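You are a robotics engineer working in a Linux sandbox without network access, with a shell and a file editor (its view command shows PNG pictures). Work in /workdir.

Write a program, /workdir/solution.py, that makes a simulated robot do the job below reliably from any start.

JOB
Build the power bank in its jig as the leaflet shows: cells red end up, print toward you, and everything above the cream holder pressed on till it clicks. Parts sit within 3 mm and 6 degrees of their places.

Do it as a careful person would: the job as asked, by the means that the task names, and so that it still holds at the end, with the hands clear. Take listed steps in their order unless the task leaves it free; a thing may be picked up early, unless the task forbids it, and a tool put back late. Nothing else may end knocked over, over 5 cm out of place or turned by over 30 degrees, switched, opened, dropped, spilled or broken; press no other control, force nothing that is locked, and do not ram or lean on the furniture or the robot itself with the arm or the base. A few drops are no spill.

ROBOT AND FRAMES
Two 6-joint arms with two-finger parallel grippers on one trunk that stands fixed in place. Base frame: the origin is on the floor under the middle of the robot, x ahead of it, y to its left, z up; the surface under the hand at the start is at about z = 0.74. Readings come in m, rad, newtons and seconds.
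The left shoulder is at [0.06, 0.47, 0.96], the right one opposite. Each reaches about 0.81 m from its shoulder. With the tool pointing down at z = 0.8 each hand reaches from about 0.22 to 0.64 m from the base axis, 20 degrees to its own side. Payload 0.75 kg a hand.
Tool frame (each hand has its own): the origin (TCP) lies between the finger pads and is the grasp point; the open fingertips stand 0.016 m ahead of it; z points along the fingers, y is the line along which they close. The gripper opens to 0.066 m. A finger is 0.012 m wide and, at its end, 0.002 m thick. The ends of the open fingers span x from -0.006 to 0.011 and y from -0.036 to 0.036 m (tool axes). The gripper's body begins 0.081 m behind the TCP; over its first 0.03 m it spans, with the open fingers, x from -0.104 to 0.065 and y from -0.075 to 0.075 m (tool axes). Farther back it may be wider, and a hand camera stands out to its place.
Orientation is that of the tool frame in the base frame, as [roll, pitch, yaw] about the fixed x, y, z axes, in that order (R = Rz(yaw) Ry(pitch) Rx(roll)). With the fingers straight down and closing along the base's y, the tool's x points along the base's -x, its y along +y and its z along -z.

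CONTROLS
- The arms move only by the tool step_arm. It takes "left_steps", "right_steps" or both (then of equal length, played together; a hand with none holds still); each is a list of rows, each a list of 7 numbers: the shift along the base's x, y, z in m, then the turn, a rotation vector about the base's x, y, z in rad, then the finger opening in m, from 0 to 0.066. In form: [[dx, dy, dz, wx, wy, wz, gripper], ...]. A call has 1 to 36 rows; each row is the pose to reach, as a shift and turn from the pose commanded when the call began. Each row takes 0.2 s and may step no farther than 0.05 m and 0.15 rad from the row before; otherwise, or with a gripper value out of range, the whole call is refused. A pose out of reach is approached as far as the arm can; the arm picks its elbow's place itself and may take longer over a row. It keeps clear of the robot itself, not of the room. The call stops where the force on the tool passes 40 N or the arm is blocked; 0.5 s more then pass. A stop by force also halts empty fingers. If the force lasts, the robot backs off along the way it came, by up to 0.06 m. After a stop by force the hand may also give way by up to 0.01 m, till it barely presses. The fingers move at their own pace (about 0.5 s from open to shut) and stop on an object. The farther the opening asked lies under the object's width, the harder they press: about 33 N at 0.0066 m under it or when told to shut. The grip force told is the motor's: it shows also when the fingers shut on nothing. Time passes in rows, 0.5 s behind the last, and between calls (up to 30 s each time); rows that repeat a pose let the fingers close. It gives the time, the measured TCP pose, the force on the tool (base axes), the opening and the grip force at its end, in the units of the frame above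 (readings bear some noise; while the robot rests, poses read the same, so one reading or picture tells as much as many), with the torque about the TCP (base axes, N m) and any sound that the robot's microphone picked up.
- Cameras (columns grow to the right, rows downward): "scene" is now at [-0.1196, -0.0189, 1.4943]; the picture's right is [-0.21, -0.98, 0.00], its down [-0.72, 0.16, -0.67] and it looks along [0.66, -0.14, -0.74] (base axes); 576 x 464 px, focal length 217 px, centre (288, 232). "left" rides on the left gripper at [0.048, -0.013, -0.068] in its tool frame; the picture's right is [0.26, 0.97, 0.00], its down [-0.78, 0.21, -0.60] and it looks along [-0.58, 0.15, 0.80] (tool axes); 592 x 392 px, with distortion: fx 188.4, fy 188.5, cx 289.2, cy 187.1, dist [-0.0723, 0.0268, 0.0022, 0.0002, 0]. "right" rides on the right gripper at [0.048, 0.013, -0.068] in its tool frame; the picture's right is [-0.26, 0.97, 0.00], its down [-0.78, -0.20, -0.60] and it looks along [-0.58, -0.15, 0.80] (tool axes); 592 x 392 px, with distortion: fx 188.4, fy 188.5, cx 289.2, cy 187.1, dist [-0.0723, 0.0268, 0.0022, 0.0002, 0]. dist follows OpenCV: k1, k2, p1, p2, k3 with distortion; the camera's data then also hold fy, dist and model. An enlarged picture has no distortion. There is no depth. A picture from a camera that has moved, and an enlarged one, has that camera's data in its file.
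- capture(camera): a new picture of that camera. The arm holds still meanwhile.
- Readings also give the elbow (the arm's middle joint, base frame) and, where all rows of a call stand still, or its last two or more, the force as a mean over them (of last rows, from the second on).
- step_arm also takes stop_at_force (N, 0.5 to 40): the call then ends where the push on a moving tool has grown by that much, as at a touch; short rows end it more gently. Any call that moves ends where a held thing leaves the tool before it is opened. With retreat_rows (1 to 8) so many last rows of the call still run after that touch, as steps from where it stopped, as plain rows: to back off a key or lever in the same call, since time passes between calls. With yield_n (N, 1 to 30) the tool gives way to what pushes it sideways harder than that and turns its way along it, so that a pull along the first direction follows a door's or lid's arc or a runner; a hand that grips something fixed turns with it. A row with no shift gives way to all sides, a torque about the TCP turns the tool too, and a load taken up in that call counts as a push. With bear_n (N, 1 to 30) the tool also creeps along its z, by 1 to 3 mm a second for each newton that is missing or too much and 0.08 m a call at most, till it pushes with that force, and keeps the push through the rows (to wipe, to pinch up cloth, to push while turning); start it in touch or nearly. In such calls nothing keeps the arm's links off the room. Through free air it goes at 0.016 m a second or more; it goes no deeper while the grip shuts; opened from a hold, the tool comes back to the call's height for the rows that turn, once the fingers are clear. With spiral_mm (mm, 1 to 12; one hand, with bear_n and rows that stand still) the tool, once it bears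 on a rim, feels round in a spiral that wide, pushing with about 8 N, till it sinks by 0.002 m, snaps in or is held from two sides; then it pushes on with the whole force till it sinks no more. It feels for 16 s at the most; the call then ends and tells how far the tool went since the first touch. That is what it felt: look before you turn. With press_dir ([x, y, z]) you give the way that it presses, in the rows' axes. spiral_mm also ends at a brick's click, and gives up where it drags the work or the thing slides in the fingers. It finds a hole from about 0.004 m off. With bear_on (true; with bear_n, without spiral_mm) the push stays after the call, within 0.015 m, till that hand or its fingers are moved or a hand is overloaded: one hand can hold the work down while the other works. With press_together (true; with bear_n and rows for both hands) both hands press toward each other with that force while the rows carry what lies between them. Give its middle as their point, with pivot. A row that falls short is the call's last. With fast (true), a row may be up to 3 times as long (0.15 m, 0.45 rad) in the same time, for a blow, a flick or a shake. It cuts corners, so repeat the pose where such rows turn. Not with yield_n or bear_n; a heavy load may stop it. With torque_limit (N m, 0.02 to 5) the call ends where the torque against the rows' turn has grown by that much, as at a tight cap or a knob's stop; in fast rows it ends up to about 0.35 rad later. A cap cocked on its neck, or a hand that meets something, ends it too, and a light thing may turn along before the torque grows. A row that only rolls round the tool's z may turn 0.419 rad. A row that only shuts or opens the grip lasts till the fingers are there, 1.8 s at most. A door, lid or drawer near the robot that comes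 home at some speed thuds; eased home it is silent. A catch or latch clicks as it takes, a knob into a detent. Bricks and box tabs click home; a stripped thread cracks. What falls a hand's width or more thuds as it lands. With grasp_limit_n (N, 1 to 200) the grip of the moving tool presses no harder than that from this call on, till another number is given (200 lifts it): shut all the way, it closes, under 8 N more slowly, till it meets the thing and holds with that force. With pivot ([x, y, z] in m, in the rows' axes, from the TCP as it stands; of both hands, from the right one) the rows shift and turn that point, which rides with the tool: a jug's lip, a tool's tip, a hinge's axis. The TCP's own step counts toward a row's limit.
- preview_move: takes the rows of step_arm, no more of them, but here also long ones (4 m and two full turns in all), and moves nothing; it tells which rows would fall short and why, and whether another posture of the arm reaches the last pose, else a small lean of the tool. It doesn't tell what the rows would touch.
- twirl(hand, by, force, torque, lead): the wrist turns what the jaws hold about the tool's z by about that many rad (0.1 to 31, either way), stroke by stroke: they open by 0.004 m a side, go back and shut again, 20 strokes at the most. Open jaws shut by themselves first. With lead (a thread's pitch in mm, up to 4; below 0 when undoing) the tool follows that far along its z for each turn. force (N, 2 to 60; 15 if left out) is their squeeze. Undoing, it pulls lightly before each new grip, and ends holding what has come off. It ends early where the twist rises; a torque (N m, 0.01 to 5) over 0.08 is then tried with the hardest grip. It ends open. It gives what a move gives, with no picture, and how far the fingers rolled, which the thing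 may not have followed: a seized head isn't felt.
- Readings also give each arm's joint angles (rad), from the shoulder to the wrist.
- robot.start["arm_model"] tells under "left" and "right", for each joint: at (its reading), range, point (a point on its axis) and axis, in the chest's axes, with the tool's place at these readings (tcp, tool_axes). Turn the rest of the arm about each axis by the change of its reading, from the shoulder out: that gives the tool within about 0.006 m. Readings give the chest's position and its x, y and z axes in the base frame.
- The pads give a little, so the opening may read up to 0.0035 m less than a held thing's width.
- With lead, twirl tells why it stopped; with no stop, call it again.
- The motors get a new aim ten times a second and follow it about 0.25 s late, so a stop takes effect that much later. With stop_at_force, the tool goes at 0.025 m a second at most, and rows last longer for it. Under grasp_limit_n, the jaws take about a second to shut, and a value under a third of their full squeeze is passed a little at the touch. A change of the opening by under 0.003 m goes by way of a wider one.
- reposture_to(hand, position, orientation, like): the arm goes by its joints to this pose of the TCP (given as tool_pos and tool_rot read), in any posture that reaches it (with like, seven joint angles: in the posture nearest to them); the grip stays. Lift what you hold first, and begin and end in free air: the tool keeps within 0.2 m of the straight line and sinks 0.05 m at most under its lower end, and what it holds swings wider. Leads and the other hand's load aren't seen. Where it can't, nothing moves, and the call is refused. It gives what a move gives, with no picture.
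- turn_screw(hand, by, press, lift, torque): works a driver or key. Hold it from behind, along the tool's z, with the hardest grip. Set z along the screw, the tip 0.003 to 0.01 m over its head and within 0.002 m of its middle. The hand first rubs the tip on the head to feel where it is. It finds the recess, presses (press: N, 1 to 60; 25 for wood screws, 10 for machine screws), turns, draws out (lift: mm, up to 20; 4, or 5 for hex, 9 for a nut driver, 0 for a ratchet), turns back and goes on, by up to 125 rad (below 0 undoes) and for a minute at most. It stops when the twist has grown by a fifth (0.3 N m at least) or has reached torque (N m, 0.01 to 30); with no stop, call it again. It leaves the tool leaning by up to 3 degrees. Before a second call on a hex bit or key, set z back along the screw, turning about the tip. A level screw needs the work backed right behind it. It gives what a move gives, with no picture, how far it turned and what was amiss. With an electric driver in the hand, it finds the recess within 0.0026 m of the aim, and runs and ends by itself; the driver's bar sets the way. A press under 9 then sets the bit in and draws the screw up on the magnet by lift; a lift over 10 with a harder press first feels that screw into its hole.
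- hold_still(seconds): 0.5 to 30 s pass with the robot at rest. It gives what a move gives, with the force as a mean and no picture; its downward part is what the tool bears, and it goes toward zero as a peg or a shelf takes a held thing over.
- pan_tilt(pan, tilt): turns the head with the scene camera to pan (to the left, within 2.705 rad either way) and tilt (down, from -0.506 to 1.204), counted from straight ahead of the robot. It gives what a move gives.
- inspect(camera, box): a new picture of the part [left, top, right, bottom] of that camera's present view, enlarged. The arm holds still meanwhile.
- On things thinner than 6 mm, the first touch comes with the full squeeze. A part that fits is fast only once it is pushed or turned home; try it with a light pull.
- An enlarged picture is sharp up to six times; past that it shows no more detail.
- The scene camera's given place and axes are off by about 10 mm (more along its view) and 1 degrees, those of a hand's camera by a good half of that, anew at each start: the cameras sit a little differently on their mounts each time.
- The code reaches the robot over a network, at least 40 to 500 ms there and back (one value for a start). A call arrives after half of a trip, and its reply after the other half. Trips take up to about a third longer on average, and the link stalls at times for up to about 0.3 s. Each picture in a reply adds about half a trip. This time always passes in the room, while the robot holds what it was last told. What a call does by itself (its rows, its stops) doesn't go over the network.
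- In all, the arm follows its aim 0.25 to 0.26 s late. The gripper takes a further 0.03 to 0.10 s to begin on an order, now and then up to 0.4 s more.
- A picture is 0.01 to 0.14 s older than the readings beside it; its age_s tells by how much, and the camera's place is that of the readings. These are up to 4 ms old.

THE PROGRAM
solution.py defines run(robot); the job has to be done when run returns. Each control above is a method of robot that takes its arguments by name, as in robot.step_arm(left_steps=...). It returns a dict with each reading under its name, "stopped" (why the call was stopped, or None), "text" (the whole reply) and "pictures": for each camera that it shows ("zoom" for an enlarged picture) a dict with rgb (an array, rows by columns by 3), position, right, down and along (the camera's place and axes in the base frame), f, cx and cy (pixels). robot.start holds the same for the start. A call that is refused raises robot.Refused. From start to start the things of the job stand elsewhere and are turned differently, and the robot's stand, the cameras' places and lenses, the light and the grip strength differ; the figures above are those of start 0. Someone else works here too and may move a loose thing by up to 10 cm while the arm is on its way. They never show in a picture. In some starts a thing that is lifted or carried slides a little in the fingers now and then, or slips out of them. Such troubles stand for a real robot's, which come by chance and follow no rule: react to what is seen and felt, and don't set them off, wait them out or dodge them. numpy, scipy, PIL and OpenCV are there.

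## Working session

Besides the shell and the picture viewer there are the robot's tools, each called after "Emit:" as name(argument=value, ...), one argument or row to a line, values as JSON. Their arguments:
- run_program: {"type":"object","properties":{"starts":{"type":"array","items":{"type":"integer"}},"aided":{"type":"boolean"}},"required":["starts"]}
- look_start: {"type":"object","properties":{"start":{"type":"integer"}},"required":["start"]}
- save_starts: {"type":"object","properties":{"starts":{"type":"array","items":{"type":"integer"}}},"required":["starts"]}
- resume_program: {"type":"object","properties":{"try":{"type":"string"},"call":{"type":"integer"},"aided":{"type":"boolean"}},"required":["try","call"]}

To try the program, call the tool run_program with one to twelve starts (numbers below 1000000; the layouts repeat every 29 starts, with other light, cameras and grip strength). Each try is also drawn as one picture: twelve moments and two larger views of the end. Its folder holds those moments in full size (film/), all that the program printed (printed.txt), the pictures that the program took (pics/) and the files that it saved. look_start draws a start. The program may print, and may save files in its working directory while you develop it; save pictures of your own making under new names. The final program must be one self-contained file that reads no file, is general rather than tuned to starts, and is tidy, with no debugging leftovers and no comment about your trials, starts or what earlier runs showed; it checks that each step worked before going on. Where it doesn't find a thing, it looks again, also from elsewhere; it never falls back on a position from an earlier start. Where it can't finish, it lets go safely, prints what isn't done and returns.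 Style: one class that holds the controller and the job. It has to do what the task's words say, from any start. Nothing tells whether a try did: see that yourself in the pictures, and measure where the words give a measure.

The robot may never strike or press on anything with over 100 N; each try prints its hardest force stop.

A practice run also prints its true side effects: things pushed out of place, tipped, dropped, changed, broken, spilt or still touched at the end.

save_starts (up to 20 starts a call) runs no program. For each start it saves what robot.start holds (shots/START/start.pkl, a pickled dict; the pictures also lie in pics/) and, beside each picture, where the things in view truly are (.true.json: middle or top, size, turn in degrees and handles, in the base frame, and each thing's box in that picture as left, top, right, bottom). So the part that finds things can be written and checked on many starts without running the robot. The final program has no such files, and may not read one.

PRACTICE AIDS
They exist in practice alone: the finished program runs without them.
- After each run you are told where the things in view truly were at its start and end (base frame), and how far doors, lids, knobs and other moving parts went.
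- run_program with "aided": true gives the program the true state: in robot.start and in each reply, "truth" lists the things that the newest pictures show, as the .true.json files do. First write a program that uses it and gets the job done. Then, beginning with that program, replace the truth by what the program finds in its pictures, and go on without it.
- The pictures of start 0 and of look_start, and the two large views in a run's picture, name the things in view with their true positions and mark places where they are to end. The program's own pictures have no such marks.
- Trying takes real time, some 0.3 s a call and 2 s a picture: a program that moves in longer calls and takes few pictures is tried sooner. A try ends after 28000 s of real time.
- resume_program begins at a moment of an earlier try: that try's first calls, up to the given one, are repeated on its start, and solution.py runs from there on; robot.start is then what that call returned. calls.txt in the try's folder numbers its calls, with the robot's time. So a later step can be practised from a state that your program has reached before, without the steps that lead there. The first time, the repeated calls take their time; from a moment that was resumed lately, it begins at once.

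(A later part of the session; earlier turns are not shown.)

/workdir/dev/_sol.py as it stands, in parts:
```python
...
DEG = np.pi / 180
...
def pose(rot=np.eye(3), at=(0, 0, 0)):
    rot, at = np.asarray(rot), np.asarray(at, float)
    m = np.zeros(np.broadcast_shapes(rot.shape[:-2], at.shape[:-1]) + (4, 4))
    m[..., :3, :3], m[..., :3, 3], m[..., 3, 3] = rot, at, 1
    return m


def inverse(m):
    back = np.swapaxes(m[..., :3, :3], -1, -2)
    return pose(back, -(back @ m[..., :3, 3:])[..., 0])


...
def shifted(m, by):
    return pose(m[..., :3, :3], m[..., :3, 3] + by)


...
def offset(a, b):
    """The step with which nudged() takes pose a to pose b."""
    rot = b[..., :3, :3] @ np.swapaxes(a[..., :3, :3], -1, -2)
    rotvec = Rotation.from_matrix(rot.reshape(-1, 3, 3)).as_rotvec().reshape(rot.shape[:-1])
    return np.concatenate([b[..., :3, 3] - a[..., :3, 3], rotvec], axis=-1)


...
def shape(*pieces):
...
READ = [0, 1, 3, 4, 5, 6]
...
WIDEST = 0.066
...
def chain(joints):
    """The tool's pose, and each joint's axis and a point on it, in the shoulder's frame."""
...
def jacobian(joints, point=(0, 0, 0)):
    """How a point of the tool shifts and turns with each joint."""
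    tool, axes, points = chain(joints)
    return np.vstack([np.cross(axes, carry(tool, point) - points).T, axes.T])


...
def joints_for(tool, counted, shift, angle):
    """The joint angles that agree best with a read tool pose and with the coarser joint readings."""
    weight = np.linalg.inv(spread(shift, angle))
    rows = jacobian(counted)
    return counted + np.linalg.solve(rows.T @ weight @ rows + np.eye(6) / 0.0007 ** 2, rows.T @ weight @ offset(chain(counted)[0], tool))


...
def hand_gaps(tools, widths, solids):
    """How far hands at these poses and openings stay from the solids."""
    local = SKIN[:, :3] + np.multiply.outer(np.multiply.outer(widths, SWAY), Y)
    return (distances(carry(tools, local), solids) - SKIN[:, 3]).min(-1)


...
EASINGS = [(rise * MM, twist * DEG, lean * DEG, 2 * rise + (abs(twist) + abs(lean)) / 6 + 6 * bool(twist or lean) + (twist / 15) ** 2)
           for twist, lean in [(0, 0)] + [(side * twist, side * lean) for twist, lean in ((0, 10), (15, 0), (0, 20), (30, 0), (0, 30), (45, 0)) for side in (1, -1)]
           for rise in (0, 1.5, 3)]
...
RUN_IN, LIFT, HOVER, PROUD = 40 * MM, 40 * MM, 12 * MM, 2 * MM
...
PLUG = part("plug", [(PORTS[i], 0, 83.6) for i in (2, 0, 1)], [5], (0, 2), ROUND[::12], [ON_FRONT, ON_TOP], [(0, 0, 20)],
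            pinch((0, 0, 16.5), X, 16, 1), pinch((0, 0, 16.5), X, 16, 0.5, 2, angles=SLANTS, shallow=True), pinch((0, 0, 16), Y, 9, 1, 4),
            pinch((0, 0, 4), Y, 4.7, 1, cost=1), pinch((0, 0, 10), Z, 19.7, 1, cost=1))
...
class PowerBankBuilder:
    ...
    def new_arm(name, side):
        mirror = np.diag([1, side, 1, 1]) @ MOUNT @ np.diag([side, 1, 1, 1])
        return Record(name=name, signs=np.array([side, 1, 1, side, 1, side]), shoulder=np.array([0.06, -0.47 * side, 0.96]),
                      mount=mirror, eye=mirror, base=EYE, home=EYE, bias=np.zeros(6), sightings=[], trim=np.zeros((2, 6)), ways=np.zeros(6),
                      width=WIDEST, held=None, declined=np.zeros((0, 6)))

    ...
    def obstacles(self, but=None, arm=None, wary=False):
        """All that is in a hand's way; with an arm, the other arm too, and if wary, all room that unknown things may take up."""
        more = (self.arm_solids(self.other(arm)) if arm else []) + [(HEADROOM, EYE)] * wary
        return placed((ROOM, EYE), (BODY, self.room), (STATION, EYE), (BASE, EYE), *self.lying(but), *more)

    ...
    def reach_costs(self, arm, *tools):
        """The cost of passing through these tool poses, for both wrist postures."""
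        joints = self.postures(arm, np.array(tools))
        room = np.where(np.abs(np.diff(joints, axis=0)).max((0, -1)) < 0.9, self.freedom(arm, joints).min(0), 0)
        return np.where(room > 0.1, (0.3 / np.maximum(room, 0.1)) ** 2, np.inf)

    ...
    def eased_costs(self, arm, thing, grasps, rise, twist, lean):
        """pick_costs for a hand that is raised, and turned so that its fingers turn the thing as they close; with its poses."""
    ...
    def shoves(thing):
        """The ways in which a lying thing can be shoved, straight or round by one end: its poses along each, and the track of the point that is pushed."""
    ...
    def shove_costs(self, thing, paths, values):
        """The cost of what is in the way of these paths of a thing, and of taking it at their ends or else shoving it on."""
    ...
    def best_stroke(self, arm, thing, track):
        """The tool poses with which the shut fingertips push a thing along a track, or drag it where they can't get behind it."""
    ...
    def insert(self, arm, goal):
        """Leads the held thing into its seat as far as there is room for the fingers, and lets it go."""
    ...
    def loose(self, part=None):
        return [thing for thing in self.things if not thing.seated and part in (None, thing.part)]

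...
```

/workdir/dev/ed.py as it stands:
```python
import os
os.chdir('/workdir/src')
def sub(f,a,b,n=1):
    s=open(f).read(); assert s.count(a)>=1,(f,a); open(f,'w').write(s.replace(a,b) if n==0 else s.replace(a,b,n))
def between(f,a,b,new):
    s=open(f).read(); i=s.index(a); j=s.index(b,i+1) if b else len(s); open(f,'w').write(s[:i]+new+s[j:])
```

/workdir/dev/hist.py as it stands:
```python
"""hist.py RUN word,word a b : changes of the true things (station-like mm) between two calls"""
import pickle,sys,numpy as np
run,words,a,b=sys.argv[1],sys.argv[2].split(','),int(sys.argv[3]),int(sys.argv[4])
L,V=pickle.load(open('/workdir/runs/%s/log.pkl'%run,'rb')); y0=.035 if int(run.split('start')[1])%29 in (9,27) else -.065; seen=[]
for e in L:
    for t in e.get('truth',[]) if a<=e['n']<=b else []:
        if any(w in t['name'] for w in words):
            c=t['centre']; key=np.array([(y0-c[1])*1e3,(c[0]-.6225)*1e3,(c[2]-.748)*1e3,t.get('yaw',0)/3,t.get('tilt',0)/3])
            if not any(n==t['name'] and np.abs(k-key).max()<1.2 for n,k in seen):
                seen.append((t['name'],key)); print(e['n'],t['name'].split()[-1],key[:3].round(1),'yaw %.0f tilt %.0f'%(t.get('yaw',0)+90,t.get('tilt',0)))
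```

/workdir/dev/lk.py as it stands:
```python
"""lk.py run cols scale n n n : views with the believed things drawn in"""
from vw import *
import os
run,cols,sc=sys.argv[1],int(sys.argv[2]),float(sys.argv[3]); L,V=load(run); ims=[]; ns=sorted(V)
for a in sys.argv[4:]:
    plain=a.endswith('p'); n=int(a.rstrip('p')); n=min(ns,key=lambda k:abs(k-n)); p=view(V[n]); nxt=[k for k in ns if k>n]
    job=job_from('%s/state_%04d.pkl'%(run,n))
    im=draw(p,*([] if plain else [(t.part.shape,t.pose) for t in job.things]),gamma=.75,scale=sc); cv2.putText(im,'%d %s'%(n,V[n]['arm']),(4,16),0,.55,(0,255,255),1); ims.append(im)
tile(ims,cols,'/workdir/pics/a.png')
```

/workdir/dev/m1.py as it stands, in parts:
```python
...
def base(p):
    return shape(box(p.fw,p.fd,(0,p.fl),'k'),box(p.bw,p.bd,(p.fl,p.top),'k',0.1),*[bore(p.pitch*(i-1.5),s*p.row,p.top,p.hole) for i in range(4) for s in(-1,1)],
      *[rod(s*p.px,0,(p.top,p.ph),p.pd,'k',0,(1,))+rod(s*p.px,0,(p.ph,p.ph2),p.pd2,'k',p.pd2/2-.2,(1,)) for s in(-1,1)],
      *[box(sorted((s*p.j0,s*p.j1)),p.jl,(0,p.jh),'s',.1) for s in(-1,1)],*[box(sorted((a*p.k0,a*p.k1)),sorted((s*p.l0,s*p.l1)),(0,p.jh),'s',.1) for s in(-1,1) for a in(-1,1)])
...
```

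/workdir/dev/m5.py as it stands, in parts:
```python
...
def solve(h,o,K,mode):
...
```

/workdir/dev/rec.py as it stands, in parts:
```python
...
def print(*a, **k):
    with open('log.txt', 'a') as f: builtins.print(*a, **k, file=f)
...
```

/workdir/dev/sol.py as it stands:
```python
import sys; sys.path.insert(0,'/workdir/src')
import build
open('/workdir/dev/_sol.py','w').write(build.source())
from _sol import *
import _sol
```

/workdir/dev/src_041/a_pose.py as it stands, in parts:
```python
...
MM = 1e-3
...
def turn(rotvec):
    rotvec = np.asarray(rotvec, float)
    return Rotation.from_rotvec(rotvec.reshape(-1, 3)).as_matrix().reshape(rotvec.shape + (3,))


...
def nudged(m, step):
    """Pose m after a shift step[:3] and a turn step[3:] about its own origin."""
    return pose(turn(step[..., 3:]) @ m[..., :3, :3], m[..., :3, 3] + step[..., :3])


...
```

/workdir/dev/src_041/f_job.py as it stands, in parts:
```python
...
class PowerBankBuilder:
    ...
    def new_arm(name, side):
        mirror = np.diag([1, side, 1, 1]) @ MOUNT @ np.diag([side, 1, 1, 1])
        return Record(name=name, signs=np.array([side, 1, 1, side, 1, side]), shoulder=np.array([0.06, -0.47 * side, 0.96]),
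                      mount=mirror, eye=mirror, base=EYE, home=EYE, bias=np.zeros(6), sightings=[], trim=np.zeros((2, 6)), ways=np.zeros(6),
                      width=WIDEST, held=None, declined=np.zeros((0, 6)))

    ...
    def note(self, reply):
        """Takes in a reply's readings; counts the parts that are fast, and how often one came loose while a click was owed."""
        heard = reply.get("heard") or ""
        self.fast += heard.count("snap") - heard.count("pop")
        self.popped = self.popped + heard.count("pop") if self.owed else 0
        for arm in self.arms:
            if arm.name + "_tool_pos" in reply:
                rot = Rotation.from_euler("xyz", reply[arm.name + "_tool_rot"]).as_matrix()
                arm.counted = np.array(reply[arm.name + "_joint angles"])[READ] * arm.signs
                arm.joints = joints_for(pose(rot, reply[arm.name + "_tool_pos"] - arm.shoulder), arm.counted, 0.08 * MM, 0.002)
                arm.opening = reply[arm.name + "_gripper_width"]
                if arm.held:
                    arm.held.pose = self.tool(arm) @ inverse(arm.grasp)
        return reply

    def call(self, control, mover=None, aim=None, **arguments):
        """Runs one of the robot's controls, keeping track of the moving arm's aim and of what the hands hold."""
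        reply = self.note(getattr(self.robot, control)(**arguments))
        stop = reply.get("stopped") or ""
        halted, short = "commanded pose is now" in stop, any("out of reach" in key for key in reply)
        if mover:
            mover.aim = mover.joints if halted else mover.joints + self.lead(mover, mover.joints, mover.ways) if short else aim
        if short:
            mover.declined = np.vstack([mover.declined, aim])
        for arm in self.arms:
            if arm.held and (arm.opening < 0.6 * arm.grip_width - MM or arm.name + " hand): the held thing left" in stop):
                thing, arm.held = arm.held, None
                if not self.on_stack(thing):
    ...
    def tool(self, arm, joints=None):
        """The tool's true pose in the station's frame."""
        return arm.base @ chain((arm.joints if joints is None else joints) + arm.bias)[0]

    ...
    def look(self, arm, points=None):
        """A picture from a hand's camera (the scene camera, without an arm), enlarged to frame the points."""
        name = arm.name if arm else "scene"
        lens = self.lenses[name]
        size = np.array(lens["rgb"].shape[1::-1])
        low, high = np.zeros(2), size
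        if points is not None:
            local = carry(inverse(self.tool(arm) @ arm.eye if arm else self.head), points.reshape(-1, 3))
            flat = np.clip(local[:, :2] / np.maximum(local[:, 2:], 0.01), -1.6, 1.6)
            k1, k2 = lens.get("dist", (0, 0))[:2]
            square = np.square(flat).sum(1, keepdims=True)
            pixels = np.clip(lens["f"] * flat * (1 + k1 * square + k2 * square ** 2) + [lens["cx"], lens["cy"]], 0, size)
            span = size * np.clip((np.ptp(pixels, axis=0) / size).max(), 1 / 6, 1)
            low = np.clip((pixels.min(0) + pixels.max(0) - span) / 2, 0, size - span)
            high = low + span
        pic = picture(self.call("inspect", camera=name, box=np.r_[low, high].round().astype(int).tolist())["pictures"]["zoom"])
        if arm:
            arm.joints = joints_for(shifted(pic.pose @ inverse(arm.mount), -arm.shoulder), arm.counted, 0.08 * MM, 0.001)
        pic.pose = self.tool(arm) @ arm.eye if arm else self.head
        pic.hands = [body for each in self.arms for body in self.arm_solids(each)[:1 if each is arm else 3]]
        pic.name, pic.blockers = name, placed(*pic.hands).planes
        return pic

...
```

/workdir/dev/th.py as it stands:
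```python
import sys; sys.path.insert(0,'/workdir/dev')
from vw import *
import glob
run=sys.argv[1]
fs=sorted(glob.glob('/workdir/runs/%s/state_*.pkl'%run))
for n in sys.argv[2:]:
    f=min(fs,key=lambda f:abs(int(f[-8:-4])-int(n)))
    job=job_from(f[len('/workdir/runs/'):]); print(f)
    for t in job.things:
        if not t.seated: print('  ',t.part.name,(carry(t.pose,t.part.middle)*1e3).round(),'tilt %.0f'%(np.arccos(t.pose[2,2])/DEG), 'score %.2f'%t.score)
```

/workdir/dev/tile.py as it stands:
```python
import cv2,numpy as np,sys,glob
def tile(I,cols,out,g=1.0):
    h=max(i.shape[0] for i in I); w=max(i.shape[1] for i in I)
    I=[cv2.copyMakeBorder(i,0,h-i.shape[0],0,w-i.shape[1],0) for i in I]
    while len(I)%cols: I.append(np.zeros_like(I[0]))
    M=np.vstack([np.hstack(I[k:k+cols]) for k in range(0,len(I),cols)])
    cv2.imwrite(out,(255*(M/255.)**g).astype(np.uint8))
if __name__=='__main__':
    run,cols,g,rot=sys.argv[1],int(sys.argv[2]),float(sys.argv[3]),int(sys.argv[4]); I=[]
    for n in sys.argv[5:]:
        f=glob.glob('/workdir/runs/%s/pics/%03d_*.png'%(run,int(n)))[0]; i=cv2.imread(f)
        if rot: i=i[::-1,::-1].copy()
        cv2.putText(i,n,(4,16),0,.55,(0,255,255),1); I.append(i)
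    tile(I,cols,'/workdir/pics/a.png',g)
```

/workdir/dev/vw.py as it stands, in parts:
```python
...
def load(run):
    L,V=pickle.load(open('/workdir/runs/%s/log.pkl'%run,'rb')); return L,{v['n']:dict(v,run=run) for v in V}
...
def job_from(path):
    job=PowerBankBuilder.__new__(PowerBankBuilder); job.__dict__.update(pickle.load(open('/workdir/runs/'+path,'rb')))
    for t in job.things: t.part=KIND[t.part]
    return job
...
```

```bash
cd /workdir/dev; cat > /tmp/t.py <<'E'
import sys,os; sys.path.insert(0,'/workdir/dev')
from vw import *
import json,glob
np.set_printoptions(precision=2)
data={}
for run in sorted(glob.glob('/workdir/runs/041_*'))[:12]:
  run=run.split('/')[-1]; L,V=load(run); E={e['n']:e for e in L if 'refused' not in e}
  for k,name in enumerate(('right','left')):
    rows=[]; arm=PowerBankBuilder.new_arm(name,1-2*k)
    for n in sorted(V):
        f='/workdir/runs/%s/pics/%03d_zoom.json'%(run,n)
        if V[n]['arm']==name and name+'_tool_pos' in E.get(n-1,{}) and os.path.exists(f):
            c=json.load(open(f)); cam=pose(Rotation.from_matrix(np.column_stack([c['right'],c['down'],c['along']])).as_matrix(),c['position']); r=E[n-1]
            T=pose(Rotation.from_euler('xyz',r[name+'_tool_rot']).as_matrix(),r[name+'_tool_pos']-arm.shoulder); counted=np.array(r[name+'_joint angles'])[READ]*arm.signs
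            rows.append((n,counted,T,shifted(cam@inverse(arm.mount),-arm.shoulder)))
    data[run,name]=rows
pickle.dump(data,open('/tmp/cam.pkl','wb'))
def models(q,T):
    mount=np.vstack([T[:3,:3],np.zeros((3,3))]); r=T[:3,3]; rigid=np.eye(6); rigid[:3,3:]=np.cross(np.eye(3),r).T
    return dict(shift=np.c_[np.eye(6),mount],rigid=np.c_[rigid,mount],joint=np.c_[jacobian(q),mount],both=np.c_[jacobian(q),np.eye(6)[:,:3],mount])
for key,rows in data.items():
    W=np.array([1,1,1,.15,.15,.15])*1e3; out=[]
    for what in ('cam-read','cam-counted','read-counted'):
      for m in ('shift','rigid','joint') if what=='cam-read' else ('joint',):
        A=np.array([models(q,T)[m] for n,q,T,C in rows]); b=np.array([offset(T if what=='cam-read' else chain(q)[0],T if what=='read-counted' else C) for n,q,T,C in rows])
        p=np.linalg.lstsq((A*W[:,None]).reshape(-1,A.shape[2]),(b*W).ravel(),rcond=None)[0]; res=(b-A@p)*1e3
        out.append('%s %.2f %.2f'%(m,np.median(np.linalg.norm(res[:,:3],axis=1)),np.median(np.linalg.norm(res[:,3:],axis=1))))
        if m=='joint': out.append(str(p[:6]*1e3))
    print(key[0][9:],key[1][0],len(rows),*out)
E
./py /tmp/t.py
```

```text
112 r 119 shift 303.15 1453.49 rigid 291.51 1520.49 joint 362.80 1529.07 [ 315.74 -119.09  158.79   60.84   -1.24  405.52] joint 362.72 1528.82 [ 315.87 -119.2   159.01   60.5    -1.63  406.58] joint 0.45 1.70 [ 0.14 -0.15  0.26 -0.35 -0.47  1.04]
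112 l 64 shift 407.77 1653.84 rigid 406.59 1648.03 joint 425.96 1677.64 [-378.16  139.9  -274.24 -258.75   77.63 -277.93] joint 426.40 1676.53 [-378.38  139.71 -274.08 -258.54   77.32 -279.04] joint 0.44 1.57 [-0.21 -0.25  0.19  0.24 -0.39 -0.91]
119 r 38 shift 440.62 2019.63 rigid 459.45 2015.33 joint 427.86 2139.85 [ 247.62 -295.24  274.93  416.57   15.03  323.23] joint 428.17 2140.52 [ 247.77 -295.29  275.31  416.9    14.46  323.7 ] joint 0.53 1.75 [ 0.21 -0.01  0.3   0.05 -0.54  0.81]
119 l 13 shift 247.05 1684.45 rigid 255.19 2275.04 joint 322.27 1818.93 [-379.76  -63.32 -300.79   79.93  552.71  276.83] joint 321.79 1815.89 [-380.18  -63.31 -301.11   79.71  552.71  276.55] joint 0.44 2.40 [-0.42  0.02 -0.21 -0.46  0.02 -0.47]
167 r 44 shift 457.60 2125.87 rigid 452.76 2101.78 joint 456.98 2103.56 [ 291.89 -266.58  340.43  398.47 -140.69 -220.73] joint 456.93 2104.76 [ 291.82 -266.51  340.52  399.13 -141.1  -220.46] joint 0.47 1.77 [-0.03  0.09  0.1   0.42 -0.48  0.68]
167 l 17 shift 325.83 2235.20 rigid 325.25 2009.52 joint 324.60 2197.57 [ -239.58 -1009.24   984.36  -177.84     6.74   235.97] joint 324.76 2197.53 [ -239.35 -1009.13   984.7   -178.24     6.53   235.51] joint 0.43 1.65 [ 0.22  0.16  0.31 -0.27 -0.06 -0.67]
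30 r 28 shift 359.50 2115.13 rigid 360.77 2137.39 joint 377.86 2014.33 [ 378.43  367.09 -411.19  179.52 -129.55  466.65] joint 377.63 2015.29 [ 378.37  367.36 -411.78  179.84 -129.76  467.19] joint 0.42 1.70 [ 0.01  0.33 -0.65 -0.04 -0.16  0.99]
30 l 19 shift 258.95 1817.26 rigid 258.02 1981.34 joint 242.11 1811.32 [ -86.21 -447.82  330.27   48.48 -168.48 -487.2 ] joint 242.34 1813.01 [ -86.26 -447.79  330.37   48.73 -168.88 -488.69] joint 0.51 1.62 [-0.09 -0.09  0.17  0.28 -0.53 -1.52]
31 r 37 shift 382.70 1959.72 rigid 380.05 1955.52 joint 386.53 2147.10 [ 230.03 -277.5   249.66  214.33 -161.77 -173.58] joint 386.62 2145.97 [ 229.92 -277.57  249.51  214.36 -161.79 -172.69] joint 0.55 2.02 [-0.01 -0.07 -0.18 -0.47 -0.06  1.32]
31 l 15 shift 240.36 1585.30 rigid 204.65 1755.47 joint 200.77 1719.95 [-254.94 -556.3   523.24 -158.5  -240.39  703.24] joint 201.08 1718.89 [-254.53 -556.75  523.74 -159.09 -240.6   703.13] joint 0.41 1.66 [ 0.42 -0.45  0.47 -0.73 -0.17  0.15]
33 r 95 shift 314.39 1673.86 rigid 312.05 1753.16 joint 360.76 1698.95 [292.67  59.78 -30.12 268.65 184.1   31.54] joint 360.63 1698.08 [292.62  59.45 -30.04 268.47 184.18  32.26] joint 0.45 1.67 [ 0.   -0.27 -0.05 -0.35  0.3   1.02]
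33 l 55 shift 314.31 1370.64 rigid 309.92 1291.47 joint 348.45 1319.04 [-265.4   512.62 -417.15 -194.34   55.2   262.62] joint 348.02 1318.58 [-265.4   512.92 -417.31 -194.4    54.95  261.9 ] joint 0.45 2.01 [-0.03  0.32 -0.22  0.01 -0.15 -0.83]
56 r 22 shift 308.28 1910.38 rigid 301.42 1832.99 joint 334.23 1750.52 [ 208.81 -642.58  498.16  366.76 -328.47  756.53] joint 334.55 1750.37 [ 208.98 -642.43  498.    366.76 -328.46  757.01] joint 0.63 1.75 [ 0.21  0.22 -0.2  -0.14  0.16  0.92]
56 l 46 shift 390.21 1493.92 rigid 386.40 1595.09 joint 386.93 1567.64 [-236.4  -490.82  573.1   -53.39 -127.24   85.  ] joint 386.85 1567.75 [-236.59 -491.1   573.54  -53.85 -127.54   84.65] joint 0.49 1.67 [-0.21 -0.24  0.42 -0.37 -0.24 -0.66]
58 r 50 shift 296.40 2013.98 rigid 299.15 2028.13 joint 288.25 2077.41 [142.84 -65.77  -0.71 247.84  44.64 -87.06] joint 288.49 2078.42 [142.94 -65.46  -1.2  247.79  44.35 -86.59] joint 0.49 1.66 [ 0.13  0.35 -0.55 -0.18 -0.24  0.97]
58 l 17 shift 181.95 1736.41 rigid 199.91 1908.55 joint 203.89 1962.99 [-356.94 -208.17  256.91  -28.7   108.93   -9.87] joint 203.77 1965.00 [-357.04 -207.94  256.82  -28.26  109.37  -10.84] joint 0.43 1.51 [-0.09  0.2  -0.06  0.42  0.31 -0.76]
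79 r 34 shift 346.36 2090.46 rigid 338.80 2123.20 joint 313.75 2196.31 [ 226.41 -397.97  500.96  344.93   90.63 -292.94] joint 313.87 2195.68 [ 226.53 -397.5   500.67  344.95   90.17 -292.07] joint 0.44 1.90 [ 0.13  0.52 -0.37 -0.01 -0.32  1.03]
79 l 9 shift 156.89 1607.55 rigid 185.62 1897.88 joint 139.18 1973.82 [-199.57 -386.93  285.41   12.58  -11.92  708.68] joint 139.41 1973.51 [-199.35 -386.5   285.02   12.9   -11.74  708.23] joint 0.37 1.45 [ 0.21  0.45 -0.31  0.28  0.   -0.62]
82 r 30 shift 317.33 1933.62 rigid 316.03 1941.55 joint 297.87 2019.85 [ 258.39  176.86 -194.86  139.05  -28.31  281.45] joint 298.00 2018.97 [ 258.47  176.8  -194.92  139.43  -28.46  281.41] joint 0.53 1.85 [ 0.09 -0.14  0.05  0.42 -0.35 -0.02]
82 l 15 shift 226.40 1861.79 rigid 227.13 2059.71 joint 209.71 1917.74 [-242.46  -11.2    60.11 -293.35 -134.58  261.47] joint 209.68 1917.39 [-241.94  -11.53   60.07 -293.59 -134.84  261.09] joint 0.33 1.64 [ 0.46 -0.33 -0.    0.01 -0.34 -0.87]
86 r 36 shift 349.65 1868.47 rigid 313.35 1787.75 joint 354.68 1972.32 [ 163.15 -133.16  133.35  115.78  111.61  -28.66] joint 354.76 1972.81 [ 163.14 -133.23  133.57  116.1   111.54  -28.18] joint 0.45 1.55 [ 0.03 -0.04  0.17  0.16 -0.02  0.64]
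86 l 13 shift 300.70 1519.46 rigid 299.42 1591.86 joint 285.47 1598.64 [-399.39 -493.58  489.51  154.35  197.54  152.19] joint 284.83 1598.22 [-399.48 -494.08  489.74  153.91  197.06  151.6 ] joint 0.42 1.51 [-0.08 -0.48  0.18 -0.34 -0.39 -0.77]
96 r 16 shift 225.56 1954.43 rigid 243.39 2118.00 joint 238.91 2221.49 [  77.6   371.32 -647.64  -50.81 -275.51 -267.15] joint 238.90 2221.22 [  77.47  370.92 -647.06  -50.85 -275.77 -267.04] joint 0.39 1.51 [-0.09 -0.3   0.45 -0.3  -0.16  0.71]
96 l 46 shift 285.20 1569.80 rigid 287.72 1545.79 joint 286.32 1511.34 [-143.89   48.86   24.53 -416.03 -181.7  -190.26] joint 286.31 1511.48 [-143.96   49.     24.43 -416.22 -182.02 -191.16] joint 0.52 1.81 [-0.07  0.13 -0.06 -0.24 -0.35 -0.7 ]
```

```bash
cd /workdir/dev; python3 - <<'E'
s=open('/tmp/t.py').read()
s=s.replace("    for n in sorted(V):\n        f='/workdir/runs/%s/pics/%03d_zoom.json'%(run,n)\n","    fs=sorted(glob.glob('/workdir/runs/%s/pics/*_zoom.json'%run),key=lambda f:int(f.split('/')[-1].split('_')[0]))\n    if len(fs)!=len(V): print(run,len(fs),len(V))\n    for n,f in zip(sorted(V),fs):\n")
open('/tmp/t.py','w').write(s)
E
./py /tmp/t.py
```

```text
112 r 342 shift 0.31 1.33 rigid 0.33 1.62 joint 0.32 1.54 [ 0.42 -0.61  1.01 -1.18 -0.18  0.1 ] joint 0.52 2.09 [ 0.43 -0.68  1.14 -1.2  -0.37  0.9 ] joint 0.48 1.76 [ 0.01 -0.07  0.13 -0.02 -0.19  0.81]
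112 l 183 shift 0.33 1.24 rigid 0.37 1.87 joint 0.41 1.62 [-0.88 -1.1   0.09 -1.01 -0.39 -1.91] joint 0.59 2.11 [-1.02 -1.21  0.07 -0.85 -0.49 -2.9 ] joint 0.43 1.68 [-0.14 -0.11 -0.01  0.15 -0.1  -0.99]
119 r 175 shift 0.31 1.34 rigid 0.34 1.51 joint 0.33 1.62 [-0.25  0.69 -1.37  0.72 -0.25  0.06] joint 0.62 2.15 [-0.22  0.53 -1.25  0.57 -0.67  0.91] joint 0.54 1.64 [ 0.03 -0.16  0.12 -0.16 -0.42  0.85]
119 l 69 shift 0.31 1.38 rigid 0.33 1.71 joint 0.37 1.88 [ 1.08 -1.13  0.39  0.98  0.12 -0.23] joint 0.51 2.33 [ 0.96 -1.3   0.38  0.71 -0.05 -1.03] joint 0.44 1.74 [-0.13 -0.17 -0.01 -0.26 -0.17 -0.8 ]
167 r 151 shift 0.45 1.58 rigid 0.52 2.58 joint 0.50 3.01 [-0.83 -0.44  0.96 -0.6  -0.41  2.04] joint 0.74 3.62 [-0.8  -0.47  1.06 -0.39 -0.66  2.77] joint 0.50 1.86 [ 0.02 -0.03  0.11  0.21 -0.26  0.72]
167 l 63 shift 0.47 1.82 rigid 0.51 2.62 joint 0.65 4.14 [-0.83 -0.13 -2.41  0.16 -0.75 -0.08] joint 0.85 4.47 [-0.6  -0.01 -2.4  -0.01 -0.96 -0.77] joint 0.51 1.75 [ 0.22  0.12  0.01 -0.17 -0.21 -0.69]
30 r 163 shift 0.29 1.29 rigid 0.31 1.42 joint 0.32 1.57 [-0.35 -0.8   1.55 -0.5  -0.28  0.58] joint 0.51 2.16 [-0.36 -0.63  1.29 -0.61 -0.11  1.5 ] joint 0.46 1.60 [-0.    0.17 -0.26 -0.11  0.16  0.92]
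30 l 66 shift 0.26 1.16 rigid 0.30 1.30 joint 0.43 2.23 [-0.82 -0.53 -1.92 -0.32  0.24 -0.55] joint 0.66 2.28 [-0.85 -0.83 -1.78 -0.35  0.25 -1.51] joint 0.42 1.61 [-0.03 -0.3   0.14 -0.03  0.   -0.97]
31 r 147 shift 0.35 1.57 rigid 0.37 1.61 joint 0.37 1.70 [ 0.2  -0.51  1.08  0.83 -0.21  0.11] joint 0.63 2.13 [ 0.35 -0.52  1.07  0.68 -0.24  0.91] joint 0.56 1.83 [ 0.15 -0.01 -0.01 -0.15 -0.03  0.79]
31 l 57 shift 0.35 1.46 rigid 0.35 1.57 joint 0.39 1.71 [-0.96 -1.16  1.01 -0.29 -0.15 -1.47] joint 0.64 2.18 [-0.86 -1.33  1.12 -0.44 -0.42 -2.06] joint 0.48 1.70 [ 0.1  -0.16  0.11 -0.16 -0.27 -0.59]
33 r 290 shift 0.40 1.45 rigid 0.39 1.58 joint 0.41 1.52 [-0.4  -0.17 -0.06 -0.57 -0.92  0.67] joint 0.61 1.97 [-0.4  -0.12 -0.14 -0.78 -0.84  1.61] joint 0.47 1.70 [-0.    0.04 -0.08 -0.21  0.08  0.94]
33 l 181 shift 0.37 1.44 rigid 0.38 1.42 joint 0.45 1.97 [ 0.93 -0.61 -1.18  0.34 -0.12  0.28] joint 0.64 2.09 [ 0.93 -0.53 -1.26  0.49 -0.23 -0.55] joint 0.45 1.83 [-0.    0.08 -0.08  0.15 -0.11 -0.84]
56 r 86 shift 0.44 1.63 rigid 0.45 1.80 joint 0.46 2.25 [-0.37 -0.43  1.31 -0.31 -0.27  0.41] joint 0.68 2.78 [-0.22 -0.25  1.18 -0.68 -0.1   1.45] joint 0.54 1.70 [ 0.15  0.18 -0.13 -0.37  0.16  1.04]
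56 l 189 shift 0.40 1.54 rigid 0.43 1.86 joint 0.57 3.27 [ 0.09  0.08 -2.15 -0.95  0.45 -1.31] joint 0.72 3.57 [ 0.06  0.1  -2.21 -1.06  0.39 -1.99] joint 0.50 1.71 [-0.03  0.02 -0.06 -0.11 -0.06 -0.69]
58 r 164 shift 0.34 1.53 rigid 0.35 1.49 joint 0.37 1.67 [-0.47  0.22 -0.44  0.23 -0.52  0.1 ] joint 0.59 2.29 [-0.41  0.42 -0.71 -0.05 -0.65  1.15] joint 0.50 1.66 [ 0.06  0.2  -0.27 -0.28 -0.13  1.06]
58 l 87 shift 0.41 1.77 rigid 0.40 1.85 joint 0.48 2.01 [ 1.01 -0.44 -0.76  0.73 -0.05  0.  ] joint 0.61 2.36 [ 1.03 -0.54 -0.48  1.02 -0.17 -0.92] joint 0.49 1.65 [ 0.01 -0.1   0.28  0.3  -0.12 -0.93]
79 r 149 shift 0.37 1.43 rigid 0.39 1.86 joint 0.38 2.10 [-0.3  -0.01 -0.04  0.83 -0.03 -0.1 ] joint 0.60 2.41 [-0.32 -0.02  0.1   0.83 -0.12  0.68] joint 0.51 1.61 [-0.02 -0.01  0.14  0.   -0.1   0.78]
79 l 68 shift 0.41 1.68 rigid 0.45 2.20 joint 0.49 3.09 [ 0.44  0.1  -1.49  0.27  0.16 -1.22] joint 0.68 3.16 [ 0.37  0.37 -1.46  0.27 -0.09 -1.92] joint 0.44 1.97 [-0.08  0.26  0.03  0.   -0.25 -0.7 ]
82 r 161 shift 0.31 1.31 rigid 0.35 1.65 joint 0.32 1.82 [ 0.38  0.35 -0.43  0.42  0.26  1.68] joint 0.58 2.30 [ 0.54  0.29 -0.38  0.29  0.17  2.51] joint 0.52 1.67 [ 0.16 -0.07  0.05 -0.13 -0.09  0.83]
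82 l 72 shift 0.33 1.23 rigid 0.32 1.45 joint 0.39 1.58 [-0.43 -1.71  1.97 -0.58  0.13 -0.28] joint 0.54 1.82 [-0.29 -1.91  1.95 -0.72 -0.08 -0.99] joint 0.45 1.71 [ 0.13 -0.2  -0.01 -0.15 -0.21 -0.7 ]
86 r 188 shift 0.29 1.42 rigid 0.29 1.33 joint 0.29 1.40 [-0.21  0.83 -1.34  0.36 -0.18  0.73] joint 0.60 1.86 [-0.15  0.57 -1.13  0.37 -0.25  1.7 ] joint 0.52 1.70 [ 0.06 -0.26  0.21  0.01 -0.06  0.97]
86 l 62 shift 0.30 1.35 rigid 0.31 1.50 joint 0.35 1.84 [ 0.99 -1.29  0.45  0.5  -0.11  0.69] joint 0.53 1.93 [ 1.01 -1.22  0.2   0.37 -0.24  0.14] joint 0.44 1.66 [ 0.02  0.07 -0.25 -0.13 -0.13 -0.55]
96 r 79 shift 0.29 1.25 rigid 0.30 1.31 joint 0.28 1.39 [-0.13 -0.48  1.11 -0.09 -0.25  0.16] joint 0.53 2.17 [-0.08 -0.61  1.12 -0.1  -0.29  0.95] joint 0.49 1.81 [ 0.06 -0.14  0.01 -0.01 -0.04  0.8 ]
96 l 197 shift 0.30 1.23 rigid 0.30 1.28 joint 0.36 1.47 [-0.72 -0.71 -0.72 -0.77  0.1  -0.75] joint 0.59 2.03 [-0.76 -0.52 -0.69 -0.74 -0.06 -1.64] joint 0.50 1.80 [-0.04  0.19  0.03  0.03 -0.15 -0.89]
```

```bash
cd /workdir/dev; cat > /tmp/e.py <<'E'
from ed import *
sub('f_job.py',"""                      width=WIDEST, held=None, declined=np.zeros((0, 6)))""","""                      width=WIDEST, held=None, declined=np.zeros((0, 6)), quirks=0.01 * np.eye(9, 10))""")
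sub('f_job.py',"""                arm.joints = joints_for(pose(rot, reply[arm.name + "_tool_pos"] - arm.shoulder), arm.counted, 0.08 * MM, 0.002)
                arm.opening = reply[arm.name + "_gripper_width"]
                if arm.held:
                    arm.held.pose = self.tool(arm) @ inverse(arm.grasp)
        return reply
""","""                arm.opening = reply[arm.name + "_gripper_width"]
                self.note_tool(arm, pose(rot, reply[arm.name + "_tool_pos"] - arm.shoulder), 0.002)
        return reply

    def note_tool(self, arm, tool, noise):
        \"\"\"Takes in where a tool is told to be in its shoulder's frame, with so much noise in its turn.\"\"\"
        arm.joints = joints_for(tool, arm.counted, 0.08 * MM, noise)
        if arm.held:
            arm.held.pose = self.tool(arm) @ inverse(arm.grasp)

    def note_camera(self, arm, camera):
        \"\"\"Follows an arm's creep by its camera's told pose, less what has always set that apart from the readings.\"\"\"
        read, told = chain(arm.joints)[0], shifted(camera @ inverse(arm.mount), -arm.shoulder)
        rows = np.c_[np.eye(6), np.eye(6, 3) @ read[:3, :3]]
        arm.quirks += rows.T @ np.c_[rows, offset(read, told)]
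        self.note_tool(arm, nudged(told, -rows @ np.linalg.solve(arm.quirks[:, :9], arm.quirks[:, 9])), 0.001)
""")
sub('f_job.py',"""            arm.joints = joints_for(shifted(pic.pose @ inverse(arm.mount), -arm.shoulder), arm.counted, 0.08 * MM, 0.001)
""","""            self.note_camera(arm, pic.pose)
""")
E
./py /tmp/e.py; cat ../src/a_pose.py | sed -n 20,83p; grep -n "^==\|Snag" ../runs/041_start167/log.txt | cut -c1-150 | sed -n 9,60p; awk '/== plug/{c++} c==3' ../runs/041_start167/log.txt | grep -v vote | cut -c1-170 | head; ./py th.py 041_start167 1080
```

```text
def unit(v):
    v = np.asarray(v, float)
    return v / np.maximum(np.linalg.norm(v, axis=-1, keepdims=True), 1e-12)


def turn(rotvec):
    rotvec = np.asarray(rotvec, float)
    return Rotation.from_rotvec(rotvec.reshape(-1, 3)).as_matrix().reshape(rotvec.shape + (3,))


def pose(rot=np.eye(3), at=(0, 0, 0)):
    rot, at = np.asarray(rot), np.asarray(at, float)
    m = np.zeros(np.broadcast_shapes(rot.shape[:-2], at.shape[:-1]) + (4, 4))
    m[..., :3, :3], m[..., :3, 3], m[..., 3, 3] = rot, at, 1
    return m


def inverse(m):
    back = np.swapaxes(m[..., :3, :3], -1, -2)
    return pose(back, -(back @ m[..., :3, 3:])[..., 0])


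def carry(m, points):
    """Points given in the frame of pose m, in the frame that m is given in."""
    at = m[..., None, :3, 3] if np.ndim(points) > 1 else m[..., :3, 3]
    return np.asarray(points) @ np.swapaxes(m[..., :3, :3], -1, -2) + at


def shifted(m, by):
    return pose(m[..., :3, :3], m[..., :3, 3] + by)


def nudged(m, step):
    """Pose m after a shift step[:3] and a turn step[3:] about its own origin."""
    return pose(turn(step[..., 3:]) @ m[..., :3, :3], m[..., :3, 3] + step[..., :3])


def offset(a, b):
    """The step with which nudged() takes pose a to pose b."""
    rot = b[..., :3, :3] @ np.swapaxes(a[..., :3, :3], -1, -2)
    rotvec = Rotation.from_matrix(rot.reshape(-1, 3, 3)).as_rotvec().reshape(rot.shape[:-1])
    return np.concatenate([b[..., :3, 3] - a[..., :3, 3], rotvec], axis=-1)


def box_corners(middle, half):
    return np.asarray(middle) + np.asarray(half) * (2 * np.mgrid[:2, :2, :2].reshape(3, -1).T - 1)


def spread(shift, angle):
    """The covariance of a pose from the standard deviations of its place and its turn."""
    return np.diag(np.square(np.r_[np.broadcast_to(shift, 3), np.broadcast_to(angle, 3)]))


def about(cover, m, centre):
    """A covariance of shifts and turns about a centre, as one about the origin of pose m."""
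    lever = np.eye(6)
    lever[:3, 3:] = np.cross(np.eye(3), m[:3, 3] - centre).T
    return lever @ cover @ lever.T


def turned(cover, rot):
    """A covariance given in the axes rot, in the axes that rot is given in."""
    both = np.kron(np.eye(2), rot)
    return both @ cover @ both.T
285:== holder [ 0.  0. 56.] call 409 real 863 owed 0 try 0
318:== rail [  0. -22.  57.] call 466 real 947 owed 0 try 0
353:== rail [ 0. 22. 57.] call 529 real 1069 owed 0 try 0
358:Snag: the rail is not where it was.
359:== rail [ 0. 22. 57.] call 542 real 1331 owed 1 try 1
374:Snag: the rail was hard to take and has been shoved aside.
375:== rail [ 0. 22. 57.] call 564 real 1483 owed 1 try 2
390:Snag: the rail was hard to take and has been shoved aside.
391:== rail [ 0. 22. 57.] call 583 real 1638 owed 1 try 3
408:Snag: the rail was hard to take and has been shoved aside.
409:== rail [ 0. 22. 57.] call 606 real 1753 owed 1 try 4
452:== board [ 0.  0. 66.] call 671 real 1923 owed 0 try 0
503:== display [24.  0. 75.] call 753 real 2074 owed 0 try 0
543:== shell [0. 0. 4.] call 816 real 2181 owed 0 try 0
579:== lid [ 0.  0. 87.] call 866 real 2267 owed 0 try 0
612:== button [42.  0. 85.] call 917 real 2349 owed 0 try 0
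656:== plug [ 3.  0. 84.] call 979 real 2457 owed 0 try 0
682:== plug [-37.   0.  84.] call 1024 real 2545 owed 0 try 0
708:== plug [-17.   0.  84.] call 1071 real 2630 owed 0 try 0
728:Snag: there is no way to take the plug.
729:== plug [-17.   0.  84.] call 1092 real 2725 owed 1 try 1
733:Snag: there is no way to take the plug.
734:== plug [-17.   0.  84.] call 1101 real 2791 owed 1 try 2
738:Snag: there is no way to take the plug.
739:== plug [-17.   0.  84.] call 1109 real 2860 owed 1 try 3
743:Snag: there is no way to take the plug.
744:== plug [-17.   0.  84.] call 1118 real 2919 owed 1 try 4
748:Snag: there is no way to take the plug.
749:== plug [-17.   0.  84.] call 1126 real 2972 owed 1 try 5
753:Snag: there is no way to take the plug.
754:== plug [-17.   0.  84.] call 1135 real 3031 owed 1 try 6
758:Snag: there is no way to take the plug.
759:== plug [-17.   0.  84.] call 1143 real 3092 owed 1 try 7
763:Snag: there is no way to take the plug.
764:== plug [-17.   0.  84.] call 1152 real 3155 owed 1 try 8
768:Snag: there is no way to take the plug.
769:== plug [-17.   0.  84.] call 1160 real 3224 owed 1 try 9
773:Snag: there is no way to take the plug.
== plug [-17.   0.  84.] call 1071 real 2630 owed 0 try 0
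     scene white 0.21 [340.  93.  10.] -inf display
     scene white 0.21 [299.  93.  10.] -inf display
     scene white 0.21 [380.  93.  10.] -inf display
     scene white 0.21 [259.  93.  10.] -inf display
     scene white 0.20 [219.  93.  10.] -inf display
     scene white 0.20 [178.  93.  10.] -inf display
     scene white 0.18 [146.  93.  10.] -inf display
     scene white 0.21 [299.  93.  10.] -inf display
     scene white 0.21 [340.  93.  10.] -inf display
/workdir/runs/041_start167/state_1080.pkl
```

```bash
cd /workdir/dev; sed -n '708,735p' ../runs/041_start167/log.txt | cut -c1-150; ./py th.py 041_start167 400 1090; ./py hist.py 041_start167 plug 0 1100 | head -20;  ./py lk.py 041_start167 2 1.2 1090 1099 1094 1095
```

```text
== plug [-17.   0.  84.] call 1071 real 2630 owed 0 try 0
     scene white 0.21 [340.  93.  10.] -inf display
     scene white 0.21 [299.  93.  10.] -inf display
     scene white 0.21 [380.  93.  10.] -inf display
     scene white 0.21 [259.  93.  10.] -inf display
     scene white 0.20 [219.  93.  10.] -inf display
     scene white 0.20 [178.  93.  10.] -inf display
     scene white 0.18 [146.  93.  10.] -inf display
     scene white 0.21 [299.  93.  10.] -inf display
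     scene white 0.21 [340.  93.  10.] -inf display
     scene white 0.21 [257.  93.  10.] -inf display
     scene white 0.21 [380.  93.  10.] -inf display
     scene white 0.20 [219.  93.  10.] -inf display
     scene white 0.20 [176.  93.  10.] -inf display
     scene white 0.18 [146.  93.  10.] -inf display
     right white 0.77 [52. 65. 10.] 1.70 plug
   doubt plug 1.70 [52. 65. -1.] plug 1.59
   examined plug 1.65 [  0.3   0.6  -0.4 -15.5  28.    8.9] tilt 3
  chart [21.4 25.9]
  start inf
Snag: there is no way to take the plug.
== plug [-17.   0.  84.] call 1092 real 2725 owed 1 try 1
   examined plug 1.43 [  0.5   0.4   0.3  28.3 -31.3  -7.8] tilt 2
  chart [21.4 25.9]
  start inf
Snag: there is no way to take the plug.
== plug [-17.   0.  84.] call 1101 real 2791 owed 1 try 2
   examined plug 1.39 [-0.2  0.7 -0.1 -1.4  1.   3.1] tilt 2
/workdir/runs/041_start167/state_0397.pkl
   holder [-337.  -11.   10.] tilt 0 score 1.52
   cell [ 39. -23.  39.] tilt 1 score 1.43
   rail [-422.  -46.    2.] tilt 3 score 1.68
   rail [-192.   52.    7.] tilt 92 score 1.26
   lid [425. -57.  11.] tilt 6 score 1.37
   button [ 381. -136.    6.] tilt 3 score 1.60
   display [-118.  -89.    8.] tilt 1 score 1.59
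   plug [ 387. -209.   10.] tilt 1 score 1.51
   plug [231. -96.   9.] tilt 2 score 1.48
   board [154. -96.  12.] tilt 1 score 1.18
   shell [170.   6.  43.] tilt 0 score 1.14
/workdir/runs/041_start167/state_1089.pkl
   plug [53. 65. 10.] tilt 2 score 1.59
1 plug [ 386.  -208.5   10. ] yaw 82 tilt 0
994 plug [ 385.  -209.5   49. ] yaw 81 tilt 1
996 plug [344.  -15.5 160. ] yaw 60 tilt 29
997 plug [264.   60.5 356. ] yaw 24 tilt 41
998 plug [143.   91.5 284. ] yaw 10 tilt 25
999 plug [ -2.   -2.5 139. ] yaw 0 tilt 2
1000 plug [  5.    0.5 110. ] yaw 0 tilt 2
1028 plug [ 5.   0.5 95. ] yaw 0 tilt 7
```

View /workdir/pics/a.png

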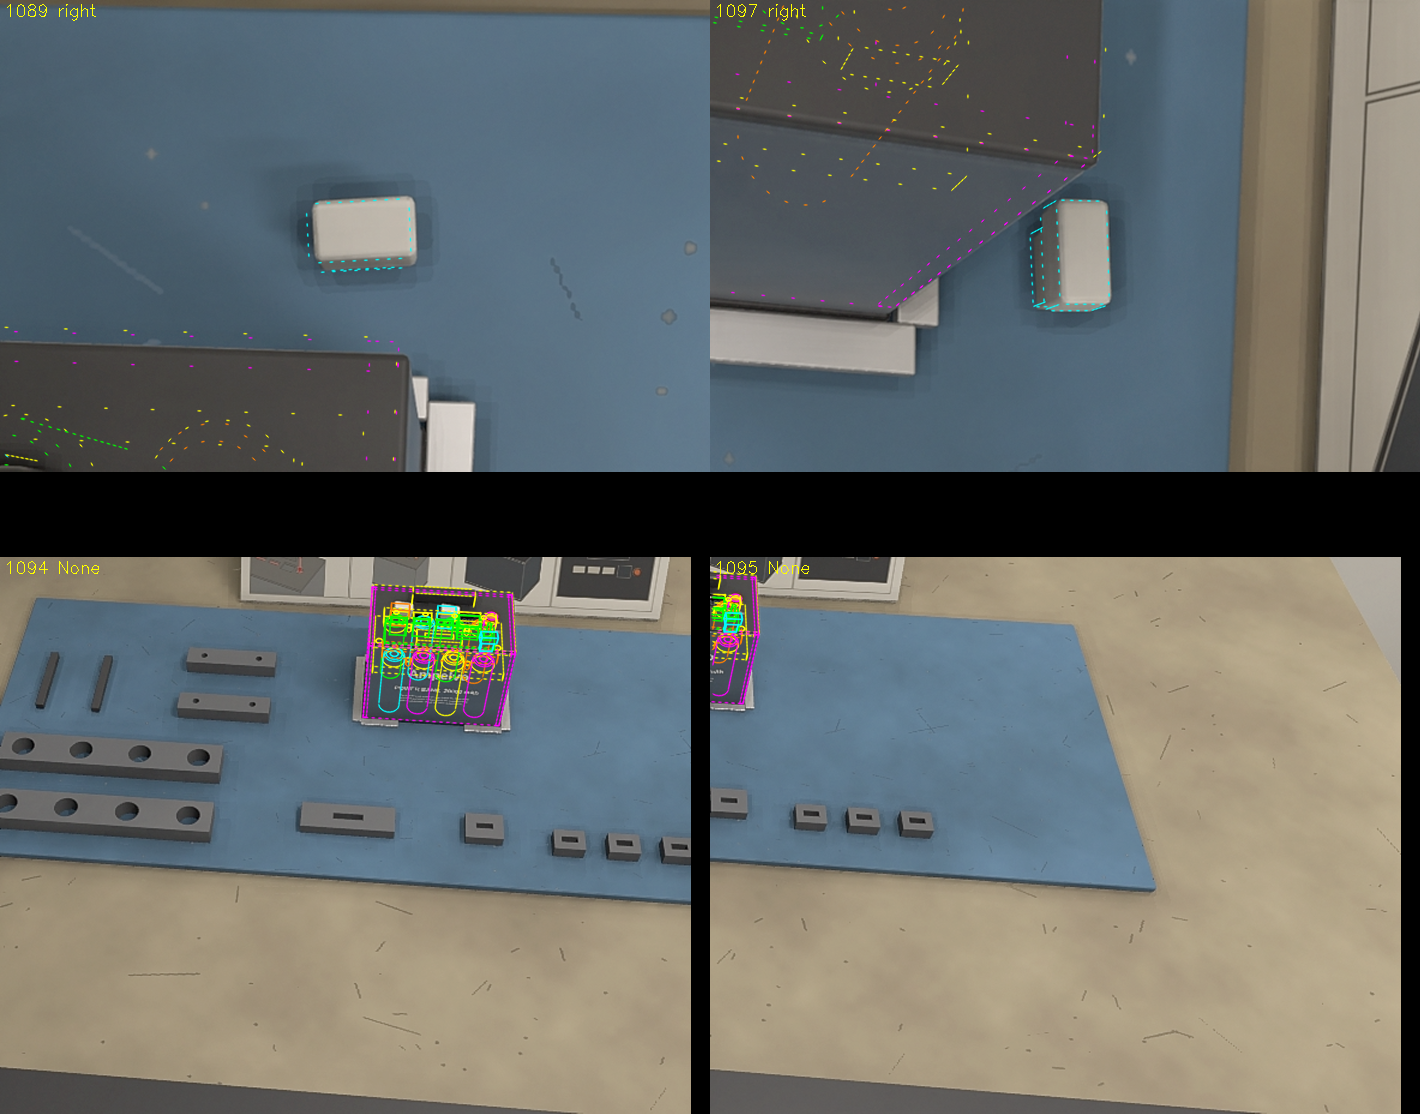

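```bash
cd /workdir/dev; cat > /tmp/t.py <<'E'
import sys,os; sys.path.insert(0,'/workdir/dev')
from vw import *
job=job_from('041_start167/state_1097.pkl'); thing=job.loose(PLUG)[0]; print(thing.pose[:3], [a.base[:3,3] for a in job.arms], job.arms[0].declined)
chart=job.chart(thing,PLUG.seats[2]); print(np.isfinite(chart.values).mean())
part=PLUG; grasps = (part.turns[:, None] @ part.grasps).reshape(-1, 4, 4); arm=job.arms[0]
for rise,twist,lean,cost in EASINGS[::3]:
    costs,op,held,aims=job.eased_costs(arm,thing,grasps,rise,twist,lean)
    tools=thing.pose@aims; back=tools@pose(at=-RUN_IN*Z)
    reach=job.reach_costs(arm,back,tools,shifted(tools,LIFT*Z)).min(-1); ok=np.isfinite(reach)
    g=hand_gaps(tools[ok],0.02,job.obstacles(thing))
    print(round(twist/DEG),round(lean/DEG),np.isfinite(costs).sum(),ok.sum(),np.sort(g)[-3:]*1e3, tools[ok][g.argmax()][:3,2] if ok.any() else '')
paths,tracks=job.shoves(thing); c=job.shove_costs(thing,paths,chart.values); print(c.round())
for i in np.argsort(c)[:8]: print(i,(tracks[i][-1]-tracks[i][0])*1e3,job.best_stroke(arm,thing,tracks[i]).cost)
E
./py /tmp/t.py
```

```text
[[ 0.99 -0.09  0.05  0.05]
 [ 0.09  1.   -0.01  0.07]
 [-0.05  0.01  1.   -0.  ]] [array([ 0.41, -0.56,  0.21]), array([-0.53, -0.56,  0.21])] []
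0.7087912087912088
0 0 0 16 [-12.75 -12.64 -12.64] [-0.1   0.87 -0.49]
0 10 0 14 [-12.55 -12.39 -12.39] [-0.22  0.7  -0.68]
0 -10 0 12 [-12.15 -12.   -12.  ] [-0.02  0.87 -0.48]
15 0 0 24 [-9.89 -9.82 -9.82] [-0.28  0.66 -0.7 ]
-15 0 0 0 [] 
0 20 0 14 [-9.49 -9.35 -9.35] [-0.38  0.48 -0.79]
0 -20 0 12 [-11.09 -10.24 -10.24] [-0.33  0.69 -0.64]
30 0 0 24 [-8.9  -8.41 -8.41] [-0.52  0.7  -0.49]
-30 0 0 0 [] 
0 30 0 10 [-11.06  -8.7   -8.7 ] [-0.51  0.47 -0.72]
0 -30 0 8 [-30.02  -7.36  -7.36] [-0.51  0.47 -0.72]
45 0 0 20 [-6.93 -6.25 -6.25] [-0.68  0.54 -0.49]
-45 0 0 8 [-8.54 -7.95 -7.95] [-0.68  0.58 -0.45]
[ 66.  62.  61.  64.  65.  70.  66.  74. 337.  67.  83. 659.  67.  77. 341.  67.  69.  77.  69.  69.  72.  74.  93. 176.  93. 173. 172.  92. 171. 169.  91.  87.  72.  71.  62.  31.]
35 [ 69.28 -40.     0.  ] inf
2 [80.  0.  0.] inf
1 [50.  0.  0.] inf
34 [ 43.3 -25.    0. ] inf
3 [21.65 12.5   0.  ] inf
4 [43.3 25.   0. ] inf
6 [12.5  21.65  0.  ] inf
0 [25.  0.  0.] inf
```

View /workdir/runs/041_start167/pics/000_scene.png

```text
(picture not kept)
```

```bash
cd /workdir/dev; sed -n '6,50p' ../runs/041_start167/log.txt | cut -c1-120 | grep -i "white\|doubt"; ./py lk.py 041_start167 2 1.3 57p 58p 411p 531p; ls ../runs/041_start167/v*.png | sed -n 20,34p | xargs -n1 basename | tr '\n' ' '
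```

```text
     scene white 0.83 [ 391. -205.   10.] 1.23 plug
     scene white 0.75 [234. -90.  10.] 1.20 plug
     scene white 0.73 [55. 75. 10.] 1.39 plug
     scene white 0.58 [-118.  -96.   10.] 1.25 display
     scene white 0.48 [180.  15.  10.] 0.56 display
     scene white 0.44 [201.  17.  10.] 0.46 plug
     scene white 0.32 [152.  -4.  10.] 0.57 plug
   doubt plug 1.39 [55. 68. -0.] plug 1.39
   doubt display 1.25 [-118.  -89.    1.] display 1.59
   doubt plug 1.23 [ 387. -209.   -1.] plug 1.51
   doubt plug 1.20 [231. -97.  -1.] plug 1.48
   doubt board 1.00 [155. -97.  -1.] board 1.18
   doubt shell 0.90 [170.   6.  -0.] shell 1.14
v0050.png v0053.png v0055.png v0057.png v0058.png v0059.png v0061.png v0064.png v0067.png v0069.png v0071.png v0073.png v0075.png v0076.png v0077.png 
```

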